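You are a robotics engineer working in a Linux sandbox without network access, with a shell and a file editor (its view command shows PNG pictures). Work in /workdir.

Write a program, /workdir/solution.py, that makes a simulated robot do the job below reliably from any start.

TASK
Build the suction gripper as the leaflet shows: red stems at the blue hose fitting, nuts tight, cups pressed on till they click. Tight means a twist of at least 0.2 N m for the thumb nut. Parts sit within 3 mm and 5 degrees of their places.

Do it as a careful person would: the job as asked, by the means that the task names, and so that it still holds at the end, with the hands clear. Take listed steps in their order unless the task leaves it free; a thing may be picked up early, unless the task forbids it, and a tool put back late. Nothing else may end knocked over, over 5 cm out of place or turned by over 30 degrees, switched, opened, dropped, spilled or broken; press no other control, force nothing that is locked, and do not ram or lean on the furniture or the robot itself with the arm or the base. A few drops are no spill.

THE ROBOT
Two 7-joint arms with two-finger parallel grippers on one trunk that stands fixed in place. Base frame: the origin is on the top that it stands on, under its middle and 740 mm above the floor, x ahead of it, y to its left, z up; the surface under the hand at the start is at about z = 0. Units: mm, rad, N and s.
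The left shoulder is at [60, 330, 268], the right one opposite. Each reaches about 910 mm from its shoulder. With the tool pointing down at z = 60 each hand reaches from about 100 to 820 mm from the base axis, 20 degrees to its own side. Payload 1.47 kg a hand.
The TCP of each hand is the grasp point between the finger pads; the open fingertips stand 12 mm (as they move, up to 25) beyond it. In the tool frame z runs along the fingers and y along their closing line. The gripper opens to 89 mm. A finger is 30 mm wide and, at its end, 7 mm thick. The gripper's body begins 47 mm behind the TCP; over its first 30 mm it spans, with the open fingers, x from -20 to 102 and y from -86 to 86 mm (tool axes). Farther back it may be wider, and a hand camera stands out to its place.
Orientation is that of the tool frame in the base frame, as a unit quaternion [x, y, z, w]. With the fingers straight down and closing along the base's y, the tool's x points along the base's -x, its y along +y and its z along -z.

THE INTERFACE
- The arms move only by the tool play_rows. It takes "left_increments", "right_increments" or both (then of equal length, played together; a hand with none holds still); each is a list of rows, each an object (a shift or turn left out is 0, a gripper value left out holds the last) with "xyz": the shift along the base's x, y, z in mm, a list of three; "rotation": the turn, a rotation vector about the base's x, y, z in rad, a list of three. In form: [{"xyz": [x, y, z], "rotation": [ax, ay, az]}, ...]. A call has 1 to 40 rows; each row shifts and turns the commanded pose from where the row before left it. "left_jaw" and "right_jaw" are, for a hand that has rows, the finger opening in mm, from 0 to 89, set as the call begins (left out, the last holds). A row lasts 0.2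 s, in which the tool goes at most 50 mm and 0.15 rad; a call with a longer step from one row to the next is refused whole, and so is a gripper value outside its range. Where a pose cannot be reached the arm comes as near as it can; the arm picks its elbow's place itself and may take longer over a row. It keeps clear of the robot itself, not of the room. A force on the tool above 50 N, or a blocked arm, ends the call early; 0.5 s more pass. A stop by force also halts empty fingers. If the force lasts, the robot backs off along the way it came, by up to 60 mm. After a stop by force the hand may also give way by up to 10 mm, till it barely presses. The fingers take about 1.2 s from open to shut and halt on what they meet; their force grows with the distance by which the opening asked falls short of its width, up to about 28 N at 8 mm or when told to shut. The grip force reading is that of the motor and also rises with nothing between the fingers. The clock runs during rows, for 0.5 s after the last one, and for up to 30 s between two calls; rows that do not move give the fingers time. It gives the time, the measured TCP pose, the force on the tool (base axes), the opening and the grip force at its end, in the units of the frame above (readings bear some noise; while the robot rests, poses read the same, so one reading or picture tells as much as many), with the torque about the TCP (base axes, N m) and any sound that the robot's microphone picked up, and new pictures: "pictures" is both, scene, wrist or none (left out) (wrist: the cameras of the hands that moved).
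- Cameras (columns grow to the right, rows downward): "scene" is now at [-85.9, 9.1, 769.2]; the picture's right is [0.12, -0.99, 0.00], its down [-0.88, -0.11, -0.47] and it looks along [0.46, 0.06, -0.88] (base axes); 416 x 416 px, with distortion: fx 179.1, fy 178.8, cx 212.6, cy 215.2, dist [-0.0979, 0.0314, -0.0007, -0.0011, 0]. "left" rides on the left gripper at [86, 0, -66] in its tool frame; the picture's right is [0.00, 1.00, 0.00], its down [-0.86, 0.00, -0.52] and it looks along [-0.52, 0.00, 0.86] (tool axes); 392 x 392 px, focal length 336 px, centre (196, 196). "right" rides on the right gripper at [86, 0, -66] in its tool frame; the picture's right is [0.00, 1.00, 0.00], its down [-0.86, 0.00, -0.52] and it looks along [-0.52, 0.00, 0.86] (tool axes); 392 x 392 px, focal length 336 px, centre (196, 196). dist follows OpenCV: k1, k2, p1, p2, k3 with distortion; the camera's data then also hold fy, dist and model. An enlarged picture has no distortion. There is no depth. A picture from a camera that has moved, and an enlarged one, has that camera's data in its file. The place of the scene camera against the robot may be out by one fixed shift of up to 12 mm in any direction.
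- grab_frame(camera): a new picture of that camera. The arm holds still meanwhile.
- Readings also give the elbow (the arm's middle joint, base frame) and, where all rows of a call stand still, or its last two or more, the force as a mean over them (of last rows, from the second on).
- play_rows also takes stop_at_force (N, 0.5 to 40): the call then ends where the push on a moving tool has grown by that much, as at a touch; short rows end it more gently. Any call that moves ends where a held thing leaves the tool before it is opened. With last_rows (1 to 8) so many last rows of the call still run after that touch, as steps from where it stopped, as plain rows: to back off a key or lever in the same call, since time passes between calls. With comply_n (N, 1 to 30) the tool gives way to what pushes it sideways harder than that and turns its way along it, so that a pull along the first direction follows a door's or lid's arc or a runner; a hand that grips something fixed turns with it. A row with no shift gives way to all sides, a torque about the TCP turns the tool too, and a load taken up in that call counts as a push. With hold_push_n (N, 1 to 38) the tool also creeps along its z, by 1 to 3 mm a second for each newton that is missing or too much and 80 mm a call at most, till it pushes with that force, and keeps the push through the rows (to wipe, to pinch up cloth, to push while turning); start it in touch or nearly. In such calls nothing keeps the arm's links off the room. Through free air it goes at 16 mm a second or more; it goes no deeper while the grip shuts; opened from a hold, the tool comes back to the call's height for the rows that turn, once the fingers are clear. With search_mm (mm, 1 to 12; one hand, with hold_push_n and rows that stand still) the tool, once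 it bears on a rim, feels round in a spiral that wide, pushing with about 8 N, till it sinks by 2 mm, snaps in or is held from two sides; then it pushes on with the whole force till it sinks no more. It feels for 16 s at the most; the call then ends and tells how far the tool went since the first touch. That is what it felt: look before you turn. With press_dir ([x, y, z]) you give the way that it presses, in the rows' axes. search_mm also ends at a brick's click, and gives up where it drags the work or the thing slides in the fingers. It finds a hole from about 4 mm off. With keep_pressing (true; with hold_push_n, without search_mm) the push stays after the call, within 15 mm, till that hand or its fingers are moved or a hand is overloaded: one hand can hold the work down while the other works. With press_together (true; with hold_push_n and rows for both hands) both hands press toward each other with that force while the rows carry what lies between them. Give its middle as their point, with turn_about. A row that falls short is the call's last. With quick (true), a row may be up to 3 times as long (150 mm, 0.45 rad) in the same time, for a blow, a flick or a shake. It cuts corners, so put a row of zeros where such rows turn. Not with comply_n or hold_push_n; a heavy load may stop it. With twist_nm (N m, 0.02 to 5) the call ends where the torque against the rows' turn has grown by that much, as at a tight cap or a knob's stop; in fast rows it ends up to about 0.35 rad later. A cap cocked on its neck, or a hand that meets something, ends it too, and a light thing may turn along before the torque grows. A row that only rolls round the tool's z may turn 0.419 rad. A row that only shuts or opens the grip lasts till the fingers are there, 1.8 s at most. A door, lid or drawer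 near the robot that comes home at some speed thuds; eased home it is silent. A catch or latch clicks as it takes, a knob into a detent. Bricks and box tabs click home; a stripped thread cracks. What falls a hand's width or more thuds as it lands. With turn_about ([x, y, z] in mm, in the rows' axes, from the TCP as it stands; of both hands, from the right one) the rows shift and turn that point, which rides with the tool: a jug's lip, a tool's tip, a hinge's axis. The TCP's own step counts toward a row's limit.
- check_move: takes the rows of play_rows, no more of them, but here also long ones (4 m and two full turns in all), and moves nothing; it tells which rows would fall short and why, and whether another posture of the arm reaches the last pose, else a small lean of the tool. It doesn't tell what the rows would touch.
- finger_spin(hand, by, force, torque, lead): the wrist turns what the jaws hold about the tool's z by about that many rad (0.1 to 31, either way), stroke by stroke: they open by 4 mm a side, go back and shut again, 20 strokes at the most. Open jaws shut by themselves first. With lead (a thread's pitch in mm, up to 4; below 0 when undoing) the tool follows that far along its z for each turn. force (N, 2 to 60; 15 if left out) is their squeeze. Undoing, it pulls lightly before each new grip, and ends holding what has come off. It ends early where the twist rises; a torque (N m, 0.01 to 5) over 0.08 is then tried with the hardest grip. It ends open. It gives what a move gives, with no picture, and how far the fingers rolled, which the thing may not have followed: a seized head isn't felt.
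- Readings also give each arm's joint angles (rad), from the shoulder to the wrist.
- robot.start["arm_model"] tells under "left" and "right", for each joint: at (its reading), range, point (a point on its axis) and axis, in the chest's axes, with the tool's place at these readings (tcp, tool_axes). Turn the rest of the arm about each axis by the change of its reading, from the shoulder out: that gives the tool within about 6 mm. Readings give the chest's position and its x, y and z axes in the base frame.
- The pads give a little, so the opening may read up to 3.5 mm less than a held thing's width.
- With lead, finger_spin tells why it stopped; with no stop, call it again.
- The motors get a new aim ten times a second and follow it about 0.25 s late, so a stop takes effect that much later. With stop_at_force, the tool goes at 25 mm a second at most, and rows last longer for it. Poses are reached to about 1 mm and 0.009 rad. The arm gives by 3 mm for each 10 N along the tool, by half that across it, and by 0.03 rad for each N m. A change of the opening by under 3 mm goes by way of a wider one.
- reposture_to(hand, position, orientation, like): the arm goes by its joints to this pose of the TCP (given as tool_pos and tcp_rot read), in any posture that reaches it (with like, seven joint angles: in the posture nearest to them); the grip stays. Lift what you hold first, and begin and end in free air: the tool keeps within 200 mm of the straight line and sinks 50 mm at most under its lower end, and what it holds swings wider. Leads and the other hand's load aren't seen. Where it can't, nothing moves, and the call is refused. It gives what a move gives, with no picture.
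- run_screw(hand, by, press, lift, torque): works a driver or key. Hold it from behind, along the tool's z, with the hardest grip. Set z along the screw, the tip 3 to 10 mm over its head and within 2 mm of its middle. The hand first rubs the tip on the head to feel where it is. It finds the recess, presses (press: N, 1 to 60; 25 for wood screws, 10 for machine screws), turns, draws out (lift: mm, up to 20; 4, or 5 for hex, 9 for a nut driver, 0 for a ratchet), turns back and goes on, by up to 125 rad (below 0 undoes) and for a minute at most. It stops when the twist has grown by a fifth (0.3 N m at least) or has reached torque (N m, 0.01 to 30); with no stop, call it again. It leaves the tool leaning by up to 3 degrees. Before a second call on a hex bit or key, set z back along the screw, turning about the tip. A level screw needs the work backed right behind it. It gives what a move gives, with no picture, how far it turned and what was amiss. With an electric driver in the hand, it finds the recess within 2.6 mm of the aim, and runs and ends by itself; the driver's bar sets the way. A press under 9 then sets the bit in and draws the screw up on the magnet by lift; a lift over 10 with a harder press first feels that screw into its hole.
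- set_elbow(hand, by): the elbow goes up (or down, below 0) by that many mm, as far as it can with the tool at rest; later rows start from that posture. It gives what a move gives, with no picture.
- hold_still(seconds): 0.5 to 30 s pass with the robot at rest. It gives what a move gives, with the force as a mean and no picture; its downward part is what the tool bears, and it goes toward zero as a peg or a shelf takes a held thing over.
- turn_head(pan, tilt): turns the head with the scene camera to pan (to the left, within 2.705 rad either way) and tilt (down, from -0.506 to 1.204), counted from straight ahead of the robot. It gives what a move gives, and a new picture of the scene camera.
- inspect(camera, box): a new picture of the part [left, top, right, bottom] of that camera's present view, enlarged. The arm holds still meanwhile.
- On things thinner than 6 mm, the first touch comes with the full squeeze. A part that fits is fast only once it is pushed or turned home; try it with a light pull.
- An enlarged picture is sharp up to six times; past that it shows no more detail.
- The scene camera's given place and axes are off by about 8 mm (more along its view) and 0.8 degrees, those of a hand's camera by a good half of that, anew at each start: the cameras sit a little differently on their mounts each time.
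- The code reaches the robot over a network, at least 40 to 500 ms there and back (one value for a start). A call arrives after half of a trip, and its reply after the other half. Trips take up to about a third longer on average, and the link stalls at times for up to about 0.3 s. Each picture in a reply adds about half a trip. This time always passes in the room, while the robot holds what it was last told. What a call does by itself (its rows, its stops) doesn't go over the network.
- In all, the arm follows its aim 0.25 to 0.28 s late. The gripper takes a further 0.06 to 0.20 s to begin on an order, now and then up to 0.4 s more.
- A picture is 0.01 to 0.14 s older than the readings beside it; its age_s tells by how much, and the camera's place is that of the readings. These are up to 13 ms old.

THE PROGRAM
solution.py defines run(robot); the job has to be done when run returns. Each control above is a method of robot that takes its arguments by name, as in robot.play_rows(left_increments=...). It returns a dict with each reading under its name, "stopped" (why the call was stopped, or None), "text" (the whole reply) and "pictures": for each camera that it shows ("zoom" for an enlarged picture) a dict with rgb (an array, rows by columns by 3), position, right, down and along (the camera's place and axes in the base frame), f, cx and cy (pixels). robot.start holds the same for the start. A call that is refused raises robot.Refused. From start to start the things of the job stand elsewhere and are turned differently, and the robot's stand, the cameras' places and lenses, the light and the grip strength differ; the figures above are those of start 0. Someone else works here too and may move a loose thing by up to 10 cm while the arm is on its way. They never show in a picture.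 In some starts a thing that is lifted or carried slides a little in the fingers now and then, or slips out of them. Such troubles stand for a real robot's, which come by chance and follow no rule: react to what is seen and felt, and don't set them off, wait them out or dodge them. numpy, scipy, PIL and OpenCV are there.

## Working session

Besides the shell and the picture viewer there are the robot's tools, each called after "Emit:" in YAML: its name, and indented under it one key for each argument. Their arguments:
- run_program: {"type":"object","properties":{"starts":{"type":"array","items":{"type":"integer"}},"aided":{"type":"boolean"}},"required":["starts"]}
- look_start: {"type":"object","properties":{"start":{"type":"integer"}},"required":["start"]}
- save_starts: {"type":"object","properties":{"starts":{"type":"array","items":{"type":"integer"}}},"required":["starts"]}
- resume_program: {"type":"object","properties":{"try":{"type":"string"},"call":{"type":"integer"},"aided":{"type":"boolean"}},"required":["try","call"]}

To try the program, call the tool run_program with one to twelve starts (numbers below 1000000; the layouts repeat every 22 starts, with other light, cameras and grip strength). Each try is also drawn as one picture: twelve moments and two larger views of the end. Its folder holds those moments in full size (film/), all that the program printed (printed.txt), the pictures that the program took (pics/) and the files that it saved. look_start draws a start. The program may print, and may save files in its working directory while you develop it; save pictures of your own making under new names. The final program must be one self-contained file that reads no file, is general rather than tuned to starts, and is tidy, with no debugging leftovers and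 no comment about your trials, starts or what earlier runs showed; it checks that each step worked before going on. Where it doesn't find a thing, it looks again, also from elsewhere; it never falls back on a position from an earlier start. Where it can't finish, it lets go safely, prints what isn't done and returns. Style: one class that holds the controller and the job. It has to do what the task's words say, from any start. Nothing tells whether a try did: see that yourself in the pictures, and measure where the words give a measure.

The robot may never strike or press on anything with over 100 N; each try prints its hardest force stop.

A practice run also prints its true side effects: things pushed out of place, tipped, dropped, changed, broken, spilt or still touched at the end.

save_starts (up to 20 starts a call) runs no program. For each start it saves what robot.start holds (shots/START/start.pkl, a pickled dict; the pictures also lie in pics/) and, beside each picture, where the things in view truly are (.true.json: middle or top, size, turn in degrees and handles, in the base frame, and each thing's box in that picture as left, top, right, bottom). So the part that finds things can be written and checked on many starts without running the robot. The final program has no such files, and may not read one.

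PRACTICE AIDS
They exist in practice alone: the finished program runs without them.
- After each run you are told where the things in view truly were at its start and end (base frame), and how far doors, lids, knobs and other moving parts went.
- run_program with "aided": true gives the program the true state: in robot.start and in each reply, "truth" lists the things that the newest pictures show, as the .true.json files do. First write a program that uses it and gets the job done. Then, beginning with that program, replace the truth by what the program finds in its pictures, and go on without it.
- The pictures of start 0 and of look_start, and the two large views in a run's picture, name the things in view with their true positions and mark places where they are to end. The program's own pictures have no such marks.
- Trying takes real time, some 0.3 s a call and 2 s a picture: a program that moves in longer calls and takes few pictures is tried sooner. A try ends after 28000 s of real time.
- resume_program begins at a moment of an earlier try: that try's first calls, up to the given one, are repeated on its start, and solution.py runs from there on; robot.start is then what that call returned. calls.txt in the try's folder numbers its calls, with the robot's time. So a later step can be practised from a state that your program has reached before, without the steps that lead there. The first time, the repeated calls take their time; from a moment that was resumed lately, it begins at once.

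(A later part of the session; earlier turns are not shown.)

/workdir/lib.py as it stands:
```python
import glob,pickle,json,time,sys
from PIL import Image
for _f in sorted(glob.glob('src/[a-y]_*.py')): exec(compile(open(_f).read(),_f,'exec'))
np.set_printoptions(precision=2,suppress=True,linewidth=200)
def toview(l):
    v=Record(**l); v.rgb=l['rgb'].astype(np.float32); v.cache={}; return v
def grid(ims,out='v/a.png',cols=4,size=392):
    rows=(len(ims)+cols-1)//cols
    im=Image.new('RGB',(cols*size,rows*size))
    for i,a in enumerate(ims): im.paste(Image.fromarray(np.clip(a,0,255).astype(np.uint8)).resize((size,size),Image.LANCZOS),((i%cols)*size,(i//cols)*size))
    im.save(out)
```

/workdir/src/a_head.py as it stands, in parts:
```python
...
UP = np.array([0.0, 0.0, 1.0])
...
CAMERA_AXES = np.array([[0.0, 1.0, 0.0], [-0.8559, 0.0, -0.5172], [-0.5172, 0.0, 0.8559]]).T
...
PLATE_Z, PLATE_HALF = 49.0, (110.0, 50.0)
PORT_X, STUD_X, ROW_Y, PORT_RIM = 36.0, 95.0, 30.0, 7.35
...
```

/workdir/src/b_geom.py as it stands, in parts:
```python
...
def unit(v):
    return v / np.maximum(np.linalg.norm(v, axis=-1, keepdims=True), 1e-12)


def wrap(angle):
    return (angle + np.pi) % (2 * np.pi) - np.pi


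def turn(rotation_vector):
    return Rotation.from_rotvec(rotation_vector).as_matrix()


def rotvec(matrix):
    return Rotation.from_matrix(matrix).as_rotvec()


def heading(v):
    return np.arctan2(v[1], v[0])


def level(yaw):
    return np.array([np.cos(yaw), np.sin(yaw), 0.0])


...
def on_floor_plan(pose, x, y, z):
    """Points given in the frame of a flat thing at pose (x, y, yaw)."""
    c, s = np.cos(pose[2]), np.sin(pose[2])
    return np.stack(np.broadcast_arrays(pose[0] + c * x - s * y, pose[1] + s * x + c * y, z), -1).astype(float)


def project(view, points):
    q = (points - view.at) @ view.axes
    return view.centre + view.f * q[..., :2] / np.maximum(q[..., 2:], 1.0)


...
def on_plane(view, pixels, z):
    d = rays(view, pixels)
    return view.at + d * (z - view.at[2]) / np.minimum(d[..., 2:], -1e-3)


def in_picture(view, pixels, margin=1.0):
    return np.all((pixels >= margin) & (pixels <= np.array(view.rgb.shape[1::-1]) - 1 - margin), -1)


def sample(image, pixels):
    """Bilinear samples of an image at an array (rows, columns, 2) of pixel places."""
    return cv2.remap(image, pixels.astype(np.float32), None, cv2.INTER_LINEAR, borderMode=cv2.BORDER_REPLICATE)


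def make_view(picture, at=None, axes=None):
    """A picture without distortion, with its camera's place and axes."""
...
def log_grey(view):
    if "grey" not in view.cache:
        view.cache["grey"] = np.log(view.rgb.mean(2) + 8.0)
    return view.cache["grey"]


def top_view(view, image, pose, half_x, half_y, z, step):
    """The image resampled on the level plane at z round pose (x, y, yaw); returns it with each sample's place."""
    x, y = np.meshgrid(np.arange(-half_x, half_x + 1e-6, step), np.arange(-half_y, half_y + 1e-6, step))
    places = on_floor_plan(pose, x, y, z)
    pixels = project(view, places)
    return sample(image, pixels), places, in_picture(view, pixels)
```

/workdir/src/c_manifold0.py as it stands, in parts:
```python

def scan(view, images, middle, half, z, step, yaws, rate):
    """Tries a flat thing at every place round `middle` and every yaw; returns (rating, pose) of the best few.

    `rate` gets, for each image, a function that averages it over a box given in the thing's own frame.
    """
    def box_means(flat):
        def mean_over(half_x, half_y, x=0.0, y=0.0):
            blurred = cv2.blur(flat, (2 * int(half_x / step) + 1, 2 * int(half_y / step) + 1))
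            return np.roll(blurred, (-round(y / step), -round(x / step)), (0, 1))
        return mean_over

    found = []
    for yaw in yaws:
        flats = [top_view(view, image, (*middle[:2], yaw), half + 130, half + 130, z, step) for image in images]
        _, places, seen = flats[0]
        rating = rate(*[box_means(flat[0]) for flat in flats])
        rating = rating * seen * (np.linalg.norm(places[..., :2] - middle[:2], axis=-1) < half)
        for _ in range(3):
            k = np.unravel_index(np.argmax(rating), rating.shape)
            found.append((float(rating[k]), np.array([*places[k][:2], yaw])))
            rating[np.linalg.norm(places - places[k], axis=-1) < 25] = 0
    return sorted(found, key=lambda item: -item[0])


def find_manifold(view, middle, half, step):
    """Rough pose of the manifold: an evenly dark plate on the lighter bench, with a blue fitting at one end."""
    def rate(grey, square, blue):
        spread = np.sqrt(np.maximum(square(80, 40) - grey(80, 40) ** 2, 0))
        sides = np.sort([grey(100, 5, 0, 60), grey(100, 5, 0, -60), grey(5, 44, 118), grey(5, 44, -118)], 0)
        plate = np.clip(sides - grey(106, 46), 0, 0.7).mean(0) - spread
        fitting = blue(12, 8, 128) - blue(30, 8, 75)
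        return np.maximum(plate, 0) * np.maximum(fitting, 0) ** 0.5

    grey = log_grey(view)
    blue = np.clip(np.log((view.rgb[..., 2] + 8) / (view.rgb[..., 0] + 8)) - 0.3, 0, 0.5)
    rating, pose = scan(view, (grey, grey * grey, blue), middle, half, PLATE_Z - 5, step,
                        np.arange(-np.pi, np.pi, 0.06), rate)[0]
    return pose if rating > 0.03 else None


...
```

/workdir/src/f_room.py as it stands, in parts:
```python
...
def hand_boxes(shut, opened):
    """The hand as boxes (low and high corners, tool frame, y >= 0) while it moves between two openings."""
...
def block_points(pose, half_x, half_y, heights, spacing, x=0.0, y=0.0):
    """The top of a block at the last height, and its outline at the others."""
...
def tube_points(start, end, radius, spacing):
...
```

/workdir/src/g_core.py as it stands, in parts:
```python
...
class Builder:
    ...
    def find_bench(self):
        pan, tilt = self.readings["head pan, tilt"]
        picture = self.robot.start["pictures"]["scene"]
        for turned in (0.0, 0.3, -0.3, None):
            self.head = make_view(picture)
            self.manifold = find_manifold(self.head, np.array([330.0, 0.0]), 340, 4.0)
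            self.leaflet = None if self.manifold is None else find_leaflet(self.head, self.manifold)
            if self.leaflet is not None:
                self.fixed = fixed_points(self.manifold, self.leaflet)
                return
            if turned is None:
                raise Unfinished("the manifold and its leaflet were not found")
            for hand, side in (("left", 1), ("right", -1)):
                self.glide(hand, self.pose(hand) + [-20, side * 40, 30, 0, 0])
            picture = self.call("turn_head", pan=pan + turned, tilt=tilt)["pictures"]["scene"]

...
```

View /workdir/v/a.png

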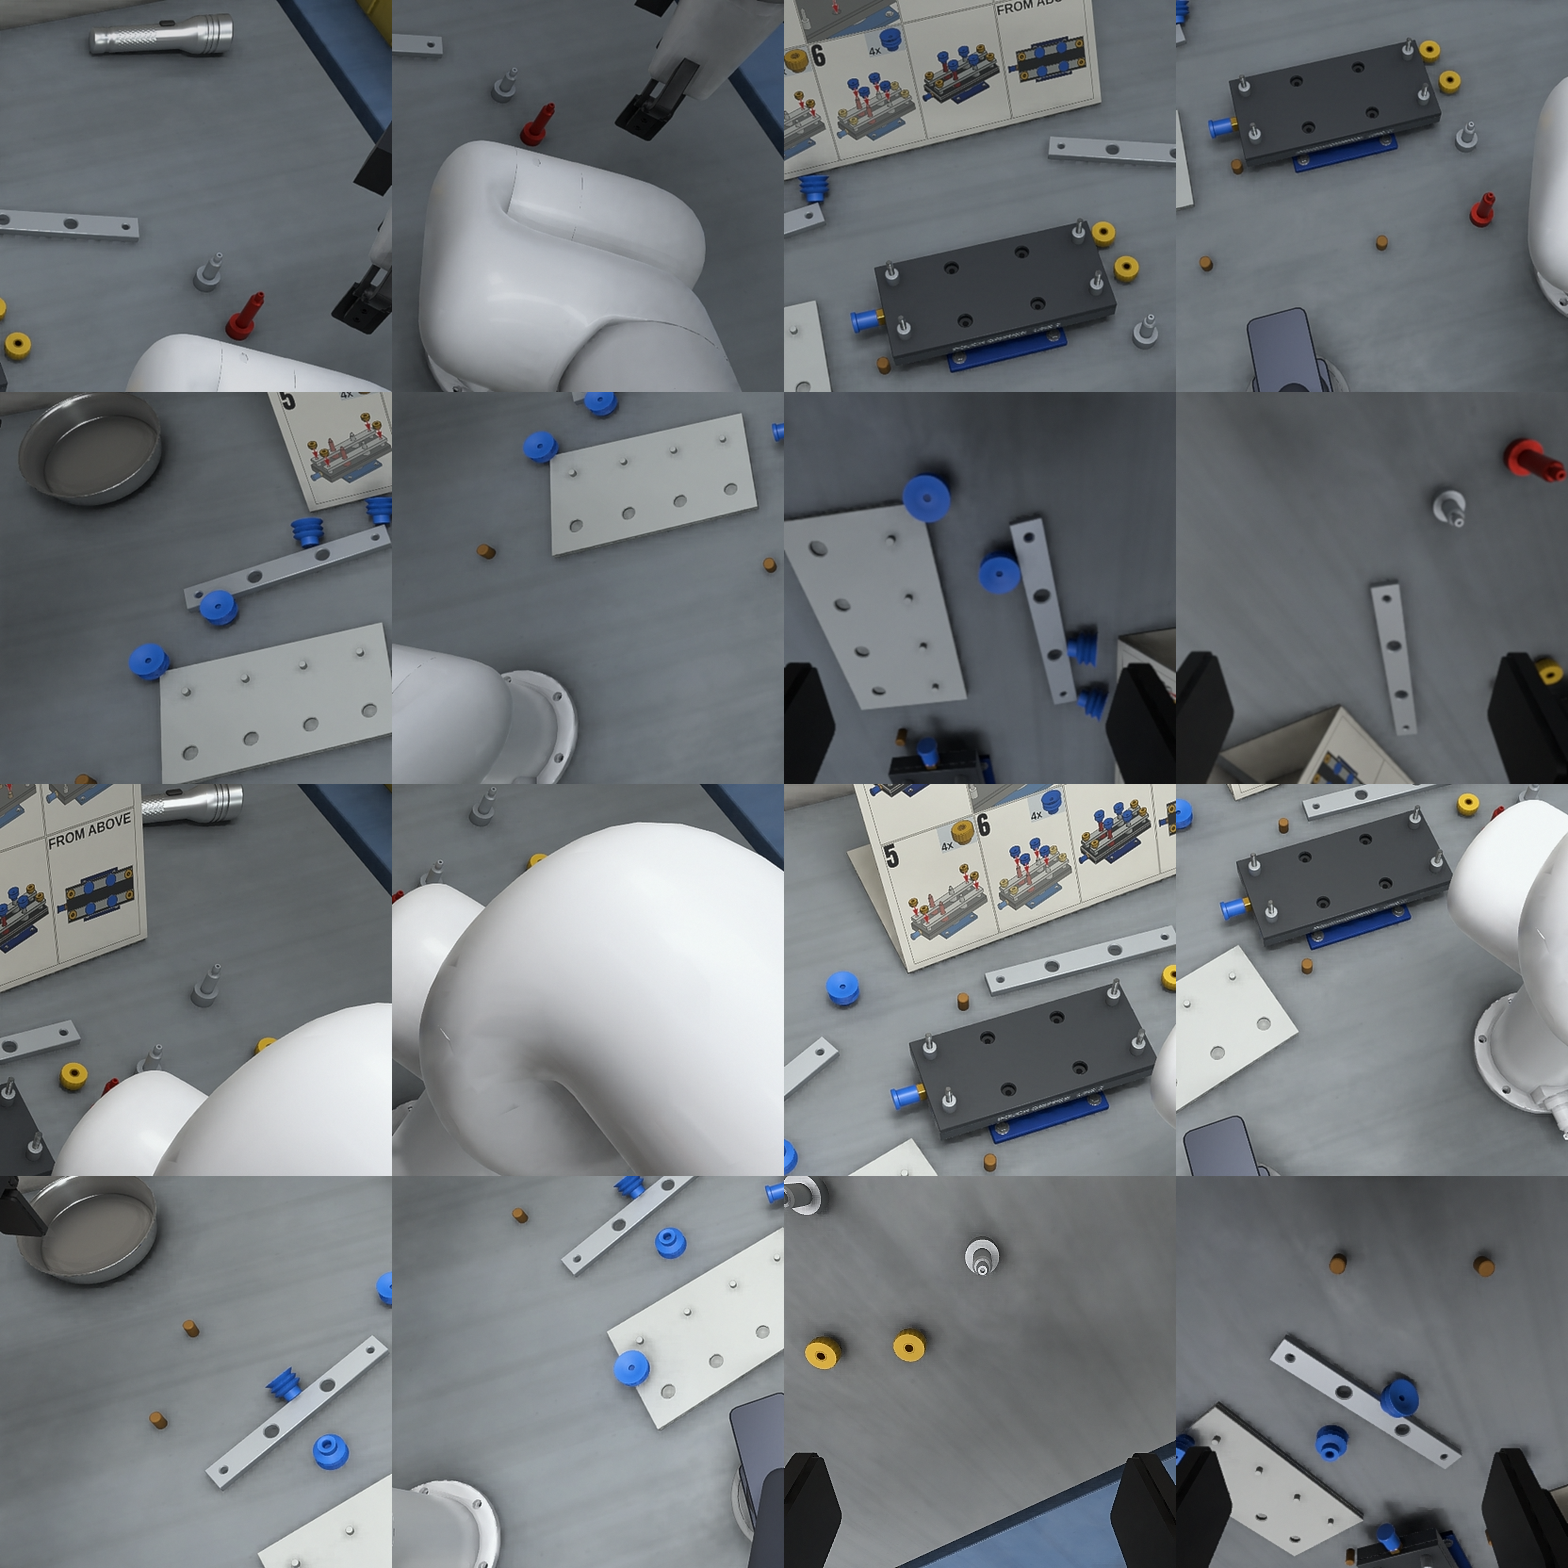

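```bash
cd /workdir; cat >> src/a_head.py <<'E'
BOARD_HALF, BOARD_Z = (110.0, 60.0), 10.0
BAR_HALF, BAR_Z = (108.0, 13.0), 10.0


def stem_profile(height):
    return ((0, 12), (14, 12), (14.01, 6.5), (height - 10.5, 6.5), (height - 9, 5), (height - 8.99, 3.6),
            (height - 5, 3.6), (height - 4.8, 4), (height - 3.5, 4), (height, 2.8))


# profile: (height, radius) from the foot up. hue: see colour_of. tilts: how it can rest on the bench.
KINDS = {
    "filter": Record(count=4, hue=1.05, tilts=(0, 90), profile=((0, 5.3), (0.7, 6), (17.3, 6), (18, 5.3))),
    "red stem": Record(count=2, hue=0.5, tilts=(0, 98), profile=stem_profile(67)),
    "grey stem": Record(count=2, hue=None, tilts=(0, 104), profile=stem_profile(49)),
    "bar": Record(count=2, hue=None, tilts=(0,), profile=((0, 13), (BAR_Z, 13))),
    "nut": Record(count=4, hue=1.3, tilts=(0, 90, 180),
                  profile=((0, 7.5), (6, 7.5), (6.01, 12.4), (7, 12.9), (17, 12.9), (18, 12.3))),
    "cup": Record(count=4, hue=-2.0, tilts=(0, 59.5, 87, 180),
                  profile=((0, 8.5), (8, 8.5), (8.01, 10), (11, 15), (12, 15), (15, 11), (17.5, 15), (18.5, 15),
                           (21.5, 11), (25.5, 16.3), (26, 16.3))),
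}
E
cat > src/d_parts.py <<'E'


# ---------------------------------------------------------------------------- the parts' shapes
# A part is a record of its kind, the place of its middle and its axes (z runs from its foot to its top).
def make_part(kind, at, axes):
    return Record(kind=kind, at=np.array(at, float), axes=np.array(axes, float), score=0.0)


def height_of(kind):
    return KINDS[kind].profile[-1][0]


def radius_of(kind):
    return max(r for _, r in KINDS[kind].profile)


def tilt_of(part):
    """The angle from upright; filters and bars are alike at both ends."""
    up = part.axes[2, 2]
    return np.arccos(np.clip(abs(up) if part.kind in ("filter", "bar") else up, -1, 1))


def carried(part, at, axes):
    """A part known in the frame (at, axes), in the base frame."""
    return make_part(part.kind, at + axes @ part.at, axes @ part.axes)


def relative(part, at, axes):
    return make_part(part.kind, (part.at - at) @ axes, axes.T @ part.axes)


def hang(kind, axes):
    """How far the part's lowest point is below its middle."""
    if kind == "bar":
        return np.abs(axes[2]) @ [*BAR_HALF, BAR_Z / 2]
    z, r = np.array(KINDS[kind].profile, float).T
    return np.max(r * np.hypot(*axes[2, :2]) - (z - z[-1] / 2) * axes[2, 2])


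@lru_cache(None)
def surface(kind):
    """Points on a part, about its middle."""
    if kind == "bar":
        return block_points((0, 0, 0), *BAR_HALF, (-BAR_Z / 2, 0, BAR_Z / 2), 4)
    z, r = np.array(KINDS[kind].profile, float).T
    corners = [(a, b) for a, b, c, d in zip(z, r, np.r_[0, r[:-1]], np.r_[r[1:], 0]) if b >= max(c, d)]
    rings = corners + [(a, np.interp(a, z, r)) for a in np.arange(0, z[-1], 5)] + [(0, r[0] / 2), (z[-1], r[-1] / 2)]
    return np.array([b * level(t) + UP * (a - z[-1] / 2) for a, b in rings
                     for t in np.linspace(0, 2 * np.pi, max(8, int(1.6 * b)), endpoint=False)])


def part_points(part):
    return part.at + surface(part.kind) @ part.axes.T


def board_points(board):
    pegs = [tube_points(on_floor_plan(board, x, y, BOARD_Z), on_floor_plan(board, x, y, BOARD_Z + 7), 4, 4)
            for x in (-78, -26, 26, 78) for y in (-32, 32)]
    return np.vstack([block_points(board, *BOARD_HALF, (4, BOARD_Z), 5)] + pegs)


def circle(radius, z, spacing):
    """Points of a level circle, their tangents and their outward directions."""
    angles = np.linspace(0, 2 * np.pi, max(10, int(2 * np.pi * radius / spacing)), endpoint=False)
    out = np.c_[np.cos(angles), np.sin(angles), 0 * angles]
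    return radius * out + UP * z, np.cross(UP, out), out


def bar_edges(eye, spacing):
    lines = []
    for k in (0, 1):
        for side in (1, -1):
            out, along = side * np.eye(3)[k], np.eye(3)[1 - k]
            steps = np.arange(1 - BAR_HALF[1 - k], BAR_HALF[1 - k], spacing * (1, 3)[k])
            for z in (BAR_Z / 2, -BAR_Z / 2)[:1 + int(eye @ out > BAR_HALF[k] + 0.15 * eye[2])]:
                points = out * BAR_HALF[k] + UP * z + np.outer(steps, along)
                lines.append((points, along + 0 * points, out + 0 * points))
    for x, r in ((PORT_X, 8.5), (-PORT_X, 8.5), (STUD_X, 5.0), (-STUD_X, 5.0)):
        for inset in (0.0, 1.5):
            points, tangents, out = circle(r - inset, BAR_Z / 2 - inset, spacing * 1.5)
            lines.append((points + [x, 0, 0], tangents, out))
    return [np.vstack(column) for column in zip(*lines)]


def turned_edges(kind, eye, spacing):
    """Outline of a turned part as seen from `eye`; for a grey one, also the edges within the outline."""
    z, r = np.array(KINDS[kind].profile, float).T
    z = z - z[-1] / 2
    normals = unit(np.vstack([[0, -1], np.c_[np.diff(z), -np.diff(r)], [0, 1]]))
    lines = []
    for i in range(len(z)):
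        before, after = normals[i], normals[i + 1]
        if before[0] * after[1] - before[1] * after[0] > 0:
            points, tangents, out = circle(r[i], z[i], spacing)
            lines.append((points, tangents, out * (before + after)[0] + UP * (before + after)[1]))
        if i + 1 < len(z) and z[i + 1] - z[i] > 1.2:
            cosine = (r[i] - after[1] * (eye[2] - z[i]) / after[0]) / max(np.hypot(*eye[:2]), 1e-6)
            for side in (1, -1) if abs(cosine) < 1 else ():
                out = level(heading(eye) + side * np.arccos(cosine))
                a, b = r[i] * out + UP * z[i], r[i + 1] * out + UP * z[i + 1]
                count = int(np.linalg.norm(np.cross(b - a, unit(eye))) / spacing) + 1
                points = a + np.outer((np.arange(count) + 0.5) / count, b - a)
                lines.append((points, unit(b - a) + 0 * points, out * after[0] + UP * after[1] + 0 * points))
    grey = KINDS[kind].hue is None
    if grey:
        lines += [circle(1.5, z[-1], spacing / 2)]
    points, tangents, out = [np.vstack(column) for column in zip(*lines)]
    steps = np.geomspace(0.4, 2.2 * max(z[-1], r.max()), 22)
    q = points[:, None] + unit(eye - points)[:, None] * (steps if grey else np.r_[steps, -steps])[:, None]
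    hidden = (np.hypot(q[..., 0], q[..., 1]) < np.interp(q[..., 2], z, r) - 0.08) & (np.abs(q[..., 2]) < z[-1] - 0.05)
    shown = ~hidden.any(1)
    return points[shown], tangents[shown], out[shown]


def edges_of(part, view, spacing=1.5):
    """Points on the part's visible edges, with the outward normals across the line of sight."""
    eye = (view.at - part.at) @ part.axes
    points, tangents, out = bar_edges(eye, spacing) if part.kind == "bar" else turned_edges(part.kind, eye, spacing)
    normals = unit(np.cross(points - eye, tangents))
    normals *= np.where((normals * out).sum(1) < 0, -1, 1)[:, None]
    return part.at + points @ part.axes.T, normals @ part.axes.T


def behind_box(eye, points, low, high):
    d = points - eye
    d[np.abs(d) < 1e-9] = 1e-9
    a, b = (low - eye) / d, (high - eye) / d
    enter, leave = np.minimum(a, b).max(1), np.maximum(a, b).min(1)
    return (enter < leave) & (enter < 1) & (leave > 0)


def behind_fingers(view, points):
    if not hasattr(view, "tool"):
        return np.zeros(len(points), bool)
    at, axes = view.tool
    eye, points = (view.at - at) @ axes, (points - at) @ axes
    points[:, 1] = np.abs(points[:, 1])
    fingers = hand_boxes(view.width - 0.8, view.width + 1.0)[:2]
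    return np.any([behind_box(eye * [1, 0, 1], points, *box) for box in fingers], 0)


# ---------------------------------------------------------------------------- seeing the parts
def colour_of(view):
    """Hue (0 red, pi/2 yellow, -pi/2 blue) and saturation of each pixel, with the colour cast taken out."""
    if "colour" not in view.cache:
        rgb = cv2.GaussianBlur(view.rgb, (0, 0), 0.6)
        pixels = rgb[::4, ::4].reshape(-1, 3) + 1
        plain = pixels[(np.ptp(pixels, axis=1) < 0.25 * pixels.max(1)) & (pixels.max(1) > 35)]
        if len(plain) > 100:
            rgb = rgb / np.median(plain / plain.mean(1, keepdims=True), 0)
        red, green, blue = np.moveaxis(rgb / (rgb.mean(2, keepdims=True) + 10), 2, 0)
        u, v = red - green, (red + green) / 2 - blue
        view.cache["colour"] = np.arctan2(v, u), np.hypot(u, v)
    return view.cache["colour"]


def likeness(view, kind):
    """The image in which the kind's edges are sought: 1 on its colour and 0 elsewhere, or brightness if it is grey."""
    if KINDS[kind].hue is None:
        return log_grey(view)
    if kind not in view.cache:
        hue, saturation = colour_of(view)
        gate = np.clip((0.55 - np.abs(wrap(hue - KINDS[kind].hue))) / 0.25, 0, 1)
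        view.cache[kind] = (np.clip((saturation - 0.15) / 0.5, 0, 1) * gate).astype(np.float32)
    return view.cache[kind]


def seek_edges(part, view, reach):
    """For each edge point in sight: how far out (mm) the picture's edge lies, and how clear it is (0 to 1)."""
    points, normals = edges_of(part, view)
    pixels = project(view, points)
    shown = in_picture(view, pixels, 2) & ~behind_fingers(view, points)
    if shown.sum() < 8:
        return None
    points, normals, pixels = points[shown], normals[shown], pixels[shown]
    outward = project(view, points + normals) - pixels
    scale = np.median(np.linalg.norm(outward, axis=1))
    step = max(0.5 / scale, reach / 20)
    offsets = np.arange(-1, 1.001, 1 / (np.ceil(reach / step) + 4)) * (np.ceil(reach / step) + 4) * step
    places = pixels[:, None] + offsets[:, None] * outward[:, None]
    aside = outward[:, None, ::-1] * [1, -1] * max(0.4, 0.8 / scale)
    lines = np.mean([sample(likeness(view, part.kind), places + k * aside) for k in (-1, 0, 1)], 0)
    slope = -ndimage.gaussian_filter1d(lines, 1.5, axis=1, order=1, mode="nearest") / (step * scale)
    grey = KINDS[part.kind].hue is None
    slope = np.abs(slope) if grey else slope
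    clear = np.clip(slope * max(1.0, 2 * step * scale) / (0.025 if grey else 0.1), 0, None)
    peak = (slope[:, 1:-1] >= slope[:, :-2]) & (slope[:, 1:-1] > slope[:, 2:])
    k = 1 + np.argmax(peak * np.minimum(clear, 1 + 0.1 * clear)[:, 1:-1] * np.exp(-(offsets[1:-1] / reach) ** 2), 1)
    rows = np.arange(len(k))
    a, b, c = slope[rows, k - 1], slope[rows, k], slope[rows, k + 1]
    offset = offsets[k] + step * np.clip(0.5 * (c - a) / np.maximum(2 * b - a - c, 1e-9), -0.5, 0.5)
    return Record(points=points, normals=normals, offset=offset, pixel=1 / scale, share=shown.mean(),
                  clear=np.clip(1.4 * clear[rows, k] - 0.4, 0, 1) * peak[rows, k - 1])


def agreement(part, views):
    """The share of the part's edges that the pictures bear out."""
    found = [seek_edges(part, view, 1.5) for view in views]
    return float(np.mean([0.0 if e is None else min(1.0, e.share / 0.5)
                          * np.mean(e.clear * np.exp(-0.5 * (e.offset / (0.45 + 0.45 * e.pixel)) ** 2)) for e in found]))


def fit_part(start, views, slack, frame=np.eye(3), reaches=(4, 3, 2, 1.2, 1)):
    """Moves a part onto its edges in the views. `slack`: the expected shifts and turns along the axes of `frame`."""
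    part = make_part(start.kind, start.at, start.axes)
    stiffness = np.diag(1 / np.asarray(slack, float) ** 2)
    for reach in reaches:
        found = [e for e in (seek_edges(part, view, reach) for view in views) if e is not None]
        if not found:
            return part
        jacobian = np.vstack([np.c_[e.normals @ frame, np.cross(e.points - part.at, e.normals) @ frame] for e in found])
        offset, clear, spread = np.concatenate(
            [[e.offset, e.clear, 0 * e.offset + 0.25 * reach + 0.2 * e.pixel] for e in found], 1)
        moved = np.r_[(part.at - start.at) @ frame, rotvec(part.axes @ start.axes.T) @ frame]
        change = np.zeros(6)
        for _ in range(5):
            weight = 0.15 * clear / (spread ** 2 + (offset - jacobian @ change) ** 2 * 2)
            change = np.linalg.solve(jacobian.T * weight @ jacobian + stiffness,
                                     jacobian.T @ (weight * offset) - stiffness @ moved)
        part.at, part.axes = part.at + frame @ change[:3], turn(frame @ change[3:]) @ part.axes
    part.score = agreement(part, views)
    return part


RESTING = (30, 30, 0.02, 0.002, 0.002, 1)


def resting_axes(kind, lying=True):
    tilts = np.radians(KINDS[kind].tilts if lying else (0,))
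    return [turn(UP * yaw) @ turn([0, tilt, 0]) for tilt in tilts
            for yaw in np.arange(0, np.pi if kind == "filter" else 2 * np.pi, np.pi / 8 if np.sin(tilt) > 0.1 else 7)]


def slope_maps(view, kind, shrink):
    """Edge directions for matching: signed for a colour, doubled in angle for grey."""
    if (kind, shrink) not in view.cache:
        image = likeness(view, kind)
        size = len(image) // shrink
        image = cv2.resize(image[:size * shrink, :size * shrink], (size, size), interpolation=cv2.INTER_AREA)
        slope = (cv2.Sobel(image, cv2.CV_32F, 1, 0) + 1j * cv2.Sobel(image, cv2.CV_32F, 0, 1)) / 8
        length = np.abs(slope) + 1e-9
        field = (slope / length) ** 2 * length / (length + 0.025) if KINDS[kind].hue is None else -slope / (length + 0.08)
        view.cache[kind, shrink] = np.pad(ndimage.gaussian_filter(field, 0.6).astype(np.complex64), 200)
    return view.cache[kind, shrink]


def match(view, kind, pixel, reach, floor, lying=True):
    """For each way to rest on `floor`, the best place within `reach` pixels of `pixel`; the best first."""
    distance = np.linalg.norm(on_plane(view, pixel, floor + 10) - view.at)
    shrink = max(1, int(0.9 * view.f / distance))
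    field, n = slope_maps(view, kind, shrink), int(np.clip(reach / shrink, 1, 60))
    found = []
    for axes in resting_axes(kind, lying):
        z = floor + hang(kind, axes)
        points, normals = edges_of(make_part(kind, on_plane(view, pixel, z), axes), view, 2.0)
        pixels = project(view, points)
        outward = unit(project(view, points + normals) - pixels) @ [1, -1j]
        spots = np.clip(np.round((pixels + 0.5) / shrink - 0.5).astype(int) + 200, n, len(field) - n - 1)
        total = np.zeros((2 * n + 1, 2 * n + 1), np.complex64)
        for (u, v), way in zip(spots, outward ** (2 if KINDS[kind].hue is None else 1)):
            total += field[v - n:v + n + 1, u - n:u + n + 1] * np.complex64(way)
        v, u = np.unravel_index(np.argmax(total.real), total.shape)
        part = make_part(kind, on_plane(view, pixel + shrink * np.array([u - n, v - n]), z), axes)
        part.score = total.real[v, u] / len(spots)
        found.append(part)
    return sorted(found, key=lambda part: -part.score)


def candidates(view, kind):
    """(pixel, reach) of the places in a picture where a turned part of this kind may be."""
    if KINDS[kind].hue is None:
        busy = np.abs(slope_maps(view, kind, 1))[200:-200, 200:-200] > 0.5
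        return [(np.array([u + 20.0, v + 20.0]), 20) for u in range(0, len(busy), 40) for v in range(0, len(busy), 40)
                if busy[max(v - 8, 0):v + 48, max(u - 8, 0):u + 48].sum() > 25]
    count, labels, stats, middles = cv2.connectedComponentsWithStats((likeness(view, kind) > 0.5).astype(np.uint8))
    found = []
    for k in range(1, count):
        scale = view.f / np.linalg.norm(on_plane(view, middles[k], 10) - view.at)
        area = stats[k, cv2.CC_STAT_AREA] / (scale ** 2 * np.pi * radius_of(kind) ** 2)
        if 0.3 < area < 7:
            rows, columns = np.nonzero(labels == k)
            ends = np.c_[columns, rows][[columns.argmin(), columns.argmax(), rows.argmin(), rows.argmax()]]
            inward = ends + unit(middles[k] - ends) * scale * radius_of(kind)
            found += [(p, 9 * scale) for p in ([middles[k]] if area < 1.7 else [middles[k], *inward])]
    return found


def find_bars(view, middle, half):
    def rate(flat):
        down, across = np.gradient(flat.astype(np.float32))
        length = np.hypot(down, across) + 1e-9
        strength = length / (length + 0.03)
        lines = strength * (down ** 2 - across ** 2) / length ** 2
        sides = [np.maximum(box_mean(lines, 2, 104, 0, 0, y), 0) for y in (12, -12)]
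        holes = np.mean([box_mean(strength, 2, r, r, x) for x, r in ((36, 6), (-36, 6), (95, 4), (-95, 4))], 0)
        plain = np.mean([box_mean(strength, 2, 16, 6, x) for x in (-66, 0, 66)], 0)
        return np.sqrt(sides[0] * sides[1]) * np.maximum(holes - plain, 0)

    bars = []
    for rating, pose in scan(view, [log_grey(view)], middle, half, BAR_Z, 2.0, np.arange(0, np.pi, 0.035), rate)[:40]:
        at = np.r_[pose[:2], BAR_Z / 2]
        if rating > 0.05 and all(np.linalg.norm(at - other.at) > 22 for other in bars):
            bars.append(fit_part(make_part("bar", at, turn(UP * pose[2])), [view], RESTING))
    return bars


def find_board(view, middle, half):
    """The pale parts board, as (rating, pose)."""
    def rate(flat):
        x, y = BOARD_HALF
        steps = [box_mean(flat, 4, *size, *(side * (place - 8 * np.sign(place))))
                 - box_mean(flat, 4, *size, *(side * (place + 8 * np.sign(place))))
                 for size, place in (((x - 8, 4), np.array([0, y])), ((4, y - 8), np.array([x, 0]))) for side in (1, -1)]
        return np.prod(np.clip(steps, 0, 0.4), 0) ** 0.25

    return scan(view, [log_grey(view)], middle, half, BOARD_Z, 4.0, np.arange(0, np.pi, 0.05), rate)[0]
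E
python3 - <<'E'
s=open('src/c_manifold0.py').read()
a=s.index('def scan('); b=s.index('    grey = log_grey(view)\n    blue')
new='''def box_mean(flat, step, half_x, half_y, x=0.0, y=0.0):
    """For each sample of a top view, the mean over a box that lies at (x, y) from it."""
    blurred = cv2.blur(flat, (2 * int(half_x / step) + 1, 2 * int(half_y / step) + 1))
    return np.roll(blurred, (-round(y / step), -round(x / step)), (0, 1))


def scan(view, images, middle, half, z, step, yaws, rate):
    """Tries a flat thing at every place round `middle` and every yaw; returns (rating, pose), the best first.

    `rate` turns the images' top views, their x along the thing, into a rating for each place.
    """
    found = []
    for yaw in yaws:
        flat, places, seen = top_view(view, np.dstack(images), (*middle[:2], yaw), half + 140, half + 140, z, step)
        rating = rate(*cv2.split(flat))
        rating = rating * seen * (np.hypot(places[..., 0] - middle[0], places[..., 1] - middle[1]) < half)
        for _ in range(3):
            row, column = np.unravel_index(np.argmax(rating), rating.shape)
            found.append((float(rating[row, column]), np.array([*places[row, column, :2], yaw])))
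            rating[max(row - 8, 0):row + 9, max(column - 8, 0):column + 9] = 0
    return sorted(found, key=lambda item: -item[0])


def find_manifold(view, middle, half):
    """Rough pose of the manifold: an evenly dark plate on the lighter bench, with a blue fitting at one end."""
    def rate(dark, blue):
        spread = np.sqrt(np.maximum(box_mean(dark * dark, 4, 80, 40) - box_mean(dark, 4, 80, 40) ** 2, 0))
        sides = [box_mean(dark, 4, *box) for box in ((100, 5, 0, 60), (100, 5, 0, -60), (5, 44, 118), (5, 44, -118))]
        plate = np.clip(sides - box_mean(dark, 4, 106, 46), 0, 0.7).mean(0) - spread
        fitting = box_mean(blue, 4, 12, 8, 128) - box_mean(blue, 4, 30, 8, 75)
        return np.maximum(plate, 0) * np.maximum(fitting, 0) ** 0.5

'''
s=s[:a]+new+s[b:]
s=s.replace('''    grey = log_grey(view)
    blue = np.clip''','''    blue = np.clip''').replace('''scan(view, (grey, grey * grey, blue), middle, half, PLATE_Z - 5, step,
                        np.arange(-np.pi, np.pi, 0.06), rate)[0]''','''scan(view, (log_grey(view), blue), middle, half, PLATE_Z - 5, 4.0, np.arange(-np.pi, np.pi, 0.06), rate)[0]''')
open('src/c_manifold0.py','w').write(s)
s=open('src/g_core.py').read().replace("340, 4.0)","340)")
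open('src/g_core.py','w').write(s)
E
cat >> lib.py <<'E'
def draw(view,parts,scale=1):
    im=cv2.resize(np.clip(view.rgb,0,255).astype(np.uint8),None,fx=scale,fy=scale,interpolation=cv2.INTER_CUBIC)
    for p in parts:
        for u,v in (project(view,edges_of(p,view,1.0)[0])+.5)*scale-.5: cv2.circle(im,(int(round(u)),int(round(v))),0 if scale<2 else 1,(0,255,0),-1)
        u,v=project(view,p.at)*scale; cv2.putText(im,'%s %.2f'%(p.kind[:3],p.score),(int(u)+10,int(v)-12),0,.4*max(1,scale*.6),(255,0,255))
    return im
def show(p): return '%s %s tilt %.1f az %.0f sc %.2f'%(p.kind,p.at.round(1),np.degrees(np.arccos(np.clip(p.axes[2,2],-1,1))),np.degrees(heading(p.axes[:,0 if p.kind=='bar' else 2])),p.score)
E
cat > t_fit.py <<'E'
from lib import *
A=[l for l in pickle.load(open('runs/003_start0/log.pkl','rb')) if l['tag']=='part']
M={'right':([1.97,4.41,-7.33],[-4.7,.4,-1.0],[2.2,.4,-.6]),'left':([-.9,-2.4,1.4],[.8,12.2,-2],[-.5,-.3,0])}
V=[]
for l in A:
    v=make_view(l['pic']); R=v.axes@CAMERA_AXES.T; d,r,o=M[l['h']]
    V.append(make_view(l['pic'],v.at+R@d+o,v.axes@turn(np.array(r)/1000)))
ims=[]
for k,(kind,P) in enumerate((('red stem',[338,-53]),('nut',[270,-47]),('grey stem',[453,-208]),('cup',[456,315]),('filter',[379,403]))):
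    vs=V[2*k:2*k+2]; t=time.time()
    ms=match(vs[0],kind,project(vs[0],np.r_[P,height_of(kind)/2]+[4,4,0]),60,0)
    print([show(m) for m in ms[:2]],round(time.time()-t,2)); t=time.time()
    p=fit_part(ms[0],vs,(9,9,9,.3,.3,.3)); print('   free',show(p),round(time.time()-t,2)); print('   rest',show(fit_part(ms[0],vs,RESTING)))
    ims+=[draw(v,[p],2) for v in vs]
grid([ims[i] for i in (1,3,4,5,6,7)],cols=3,size=520)
E
python3 t_fit.py
```

```text
['red stem [338.9 -52.3  33.5] tilt 0.0 az 0 sc 0.76', 'red stem [361.9 -52.5   9.6] tilt 98.0 az 0 sc 0.37'] 0.04
   free red stem [338.8 -52.3  33.3] tilt 0.2 az -149 sc 0.95 0.03
   rest red stem [338.6 -52.2  33.5] tilt 0.0 az -136 sc 0.94
['nut [271.  -46.5   9. ] tilt 0.0 az 0 sc 0.79', 'nut [274.  -46.5   9. ] tilt 180.0 az 0 sc 0.79'] 0.03
   free nut [270.9 -46.5   8.7] tilt 0.8 az 8 sc 0.95 0.03
   rest nut [270.7 -46.5   9. ] tilt 0.0 az 3 sc 0.93
['grey stem [ 453.2 -207.3   24.5] tilt 0.0 az 0 sc 0.52', 'grey stem [ 462.9 -207.4    9.7] tilt 104.0 az 0 sc 0.24'] 0.03
   free grey stem [ 453.3 -207.1   24.3] tilt 0.1 az -87 sc 0.89 0.03
   rest grey stem [ 453.1 -207.1   24.5] tilt 0.0 az -115 sc 0.89
['cup [456.1 314.8  13. ] tilt 0.0 az 0 sc 0.58', 'cup [463.3 317.4  13.9] tilt 59.5 az -158 sc 0.55'] 0.07
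   free cup [454.9 314.5  14.4] tilt 0.7 az 146 sc 0.61 0.03
   rest cup [457.2 315.1  13. ] tilt 0.0 az -165 sc 0.48
['filter [380.1 402.1   9. ] tilt 0.0 az 0 sc 0.76', 'filter [382.  402.1   6. ] tilt 90.0 az 0 sc 0.51'] 0.02
   free filter [380.4 402.2   8.6] tilt 4.1 az -178 sc 0.98 0.02
   rest filter [380.4 402.2   9. ] tilt 0.0 az -175 sc 0.92
```

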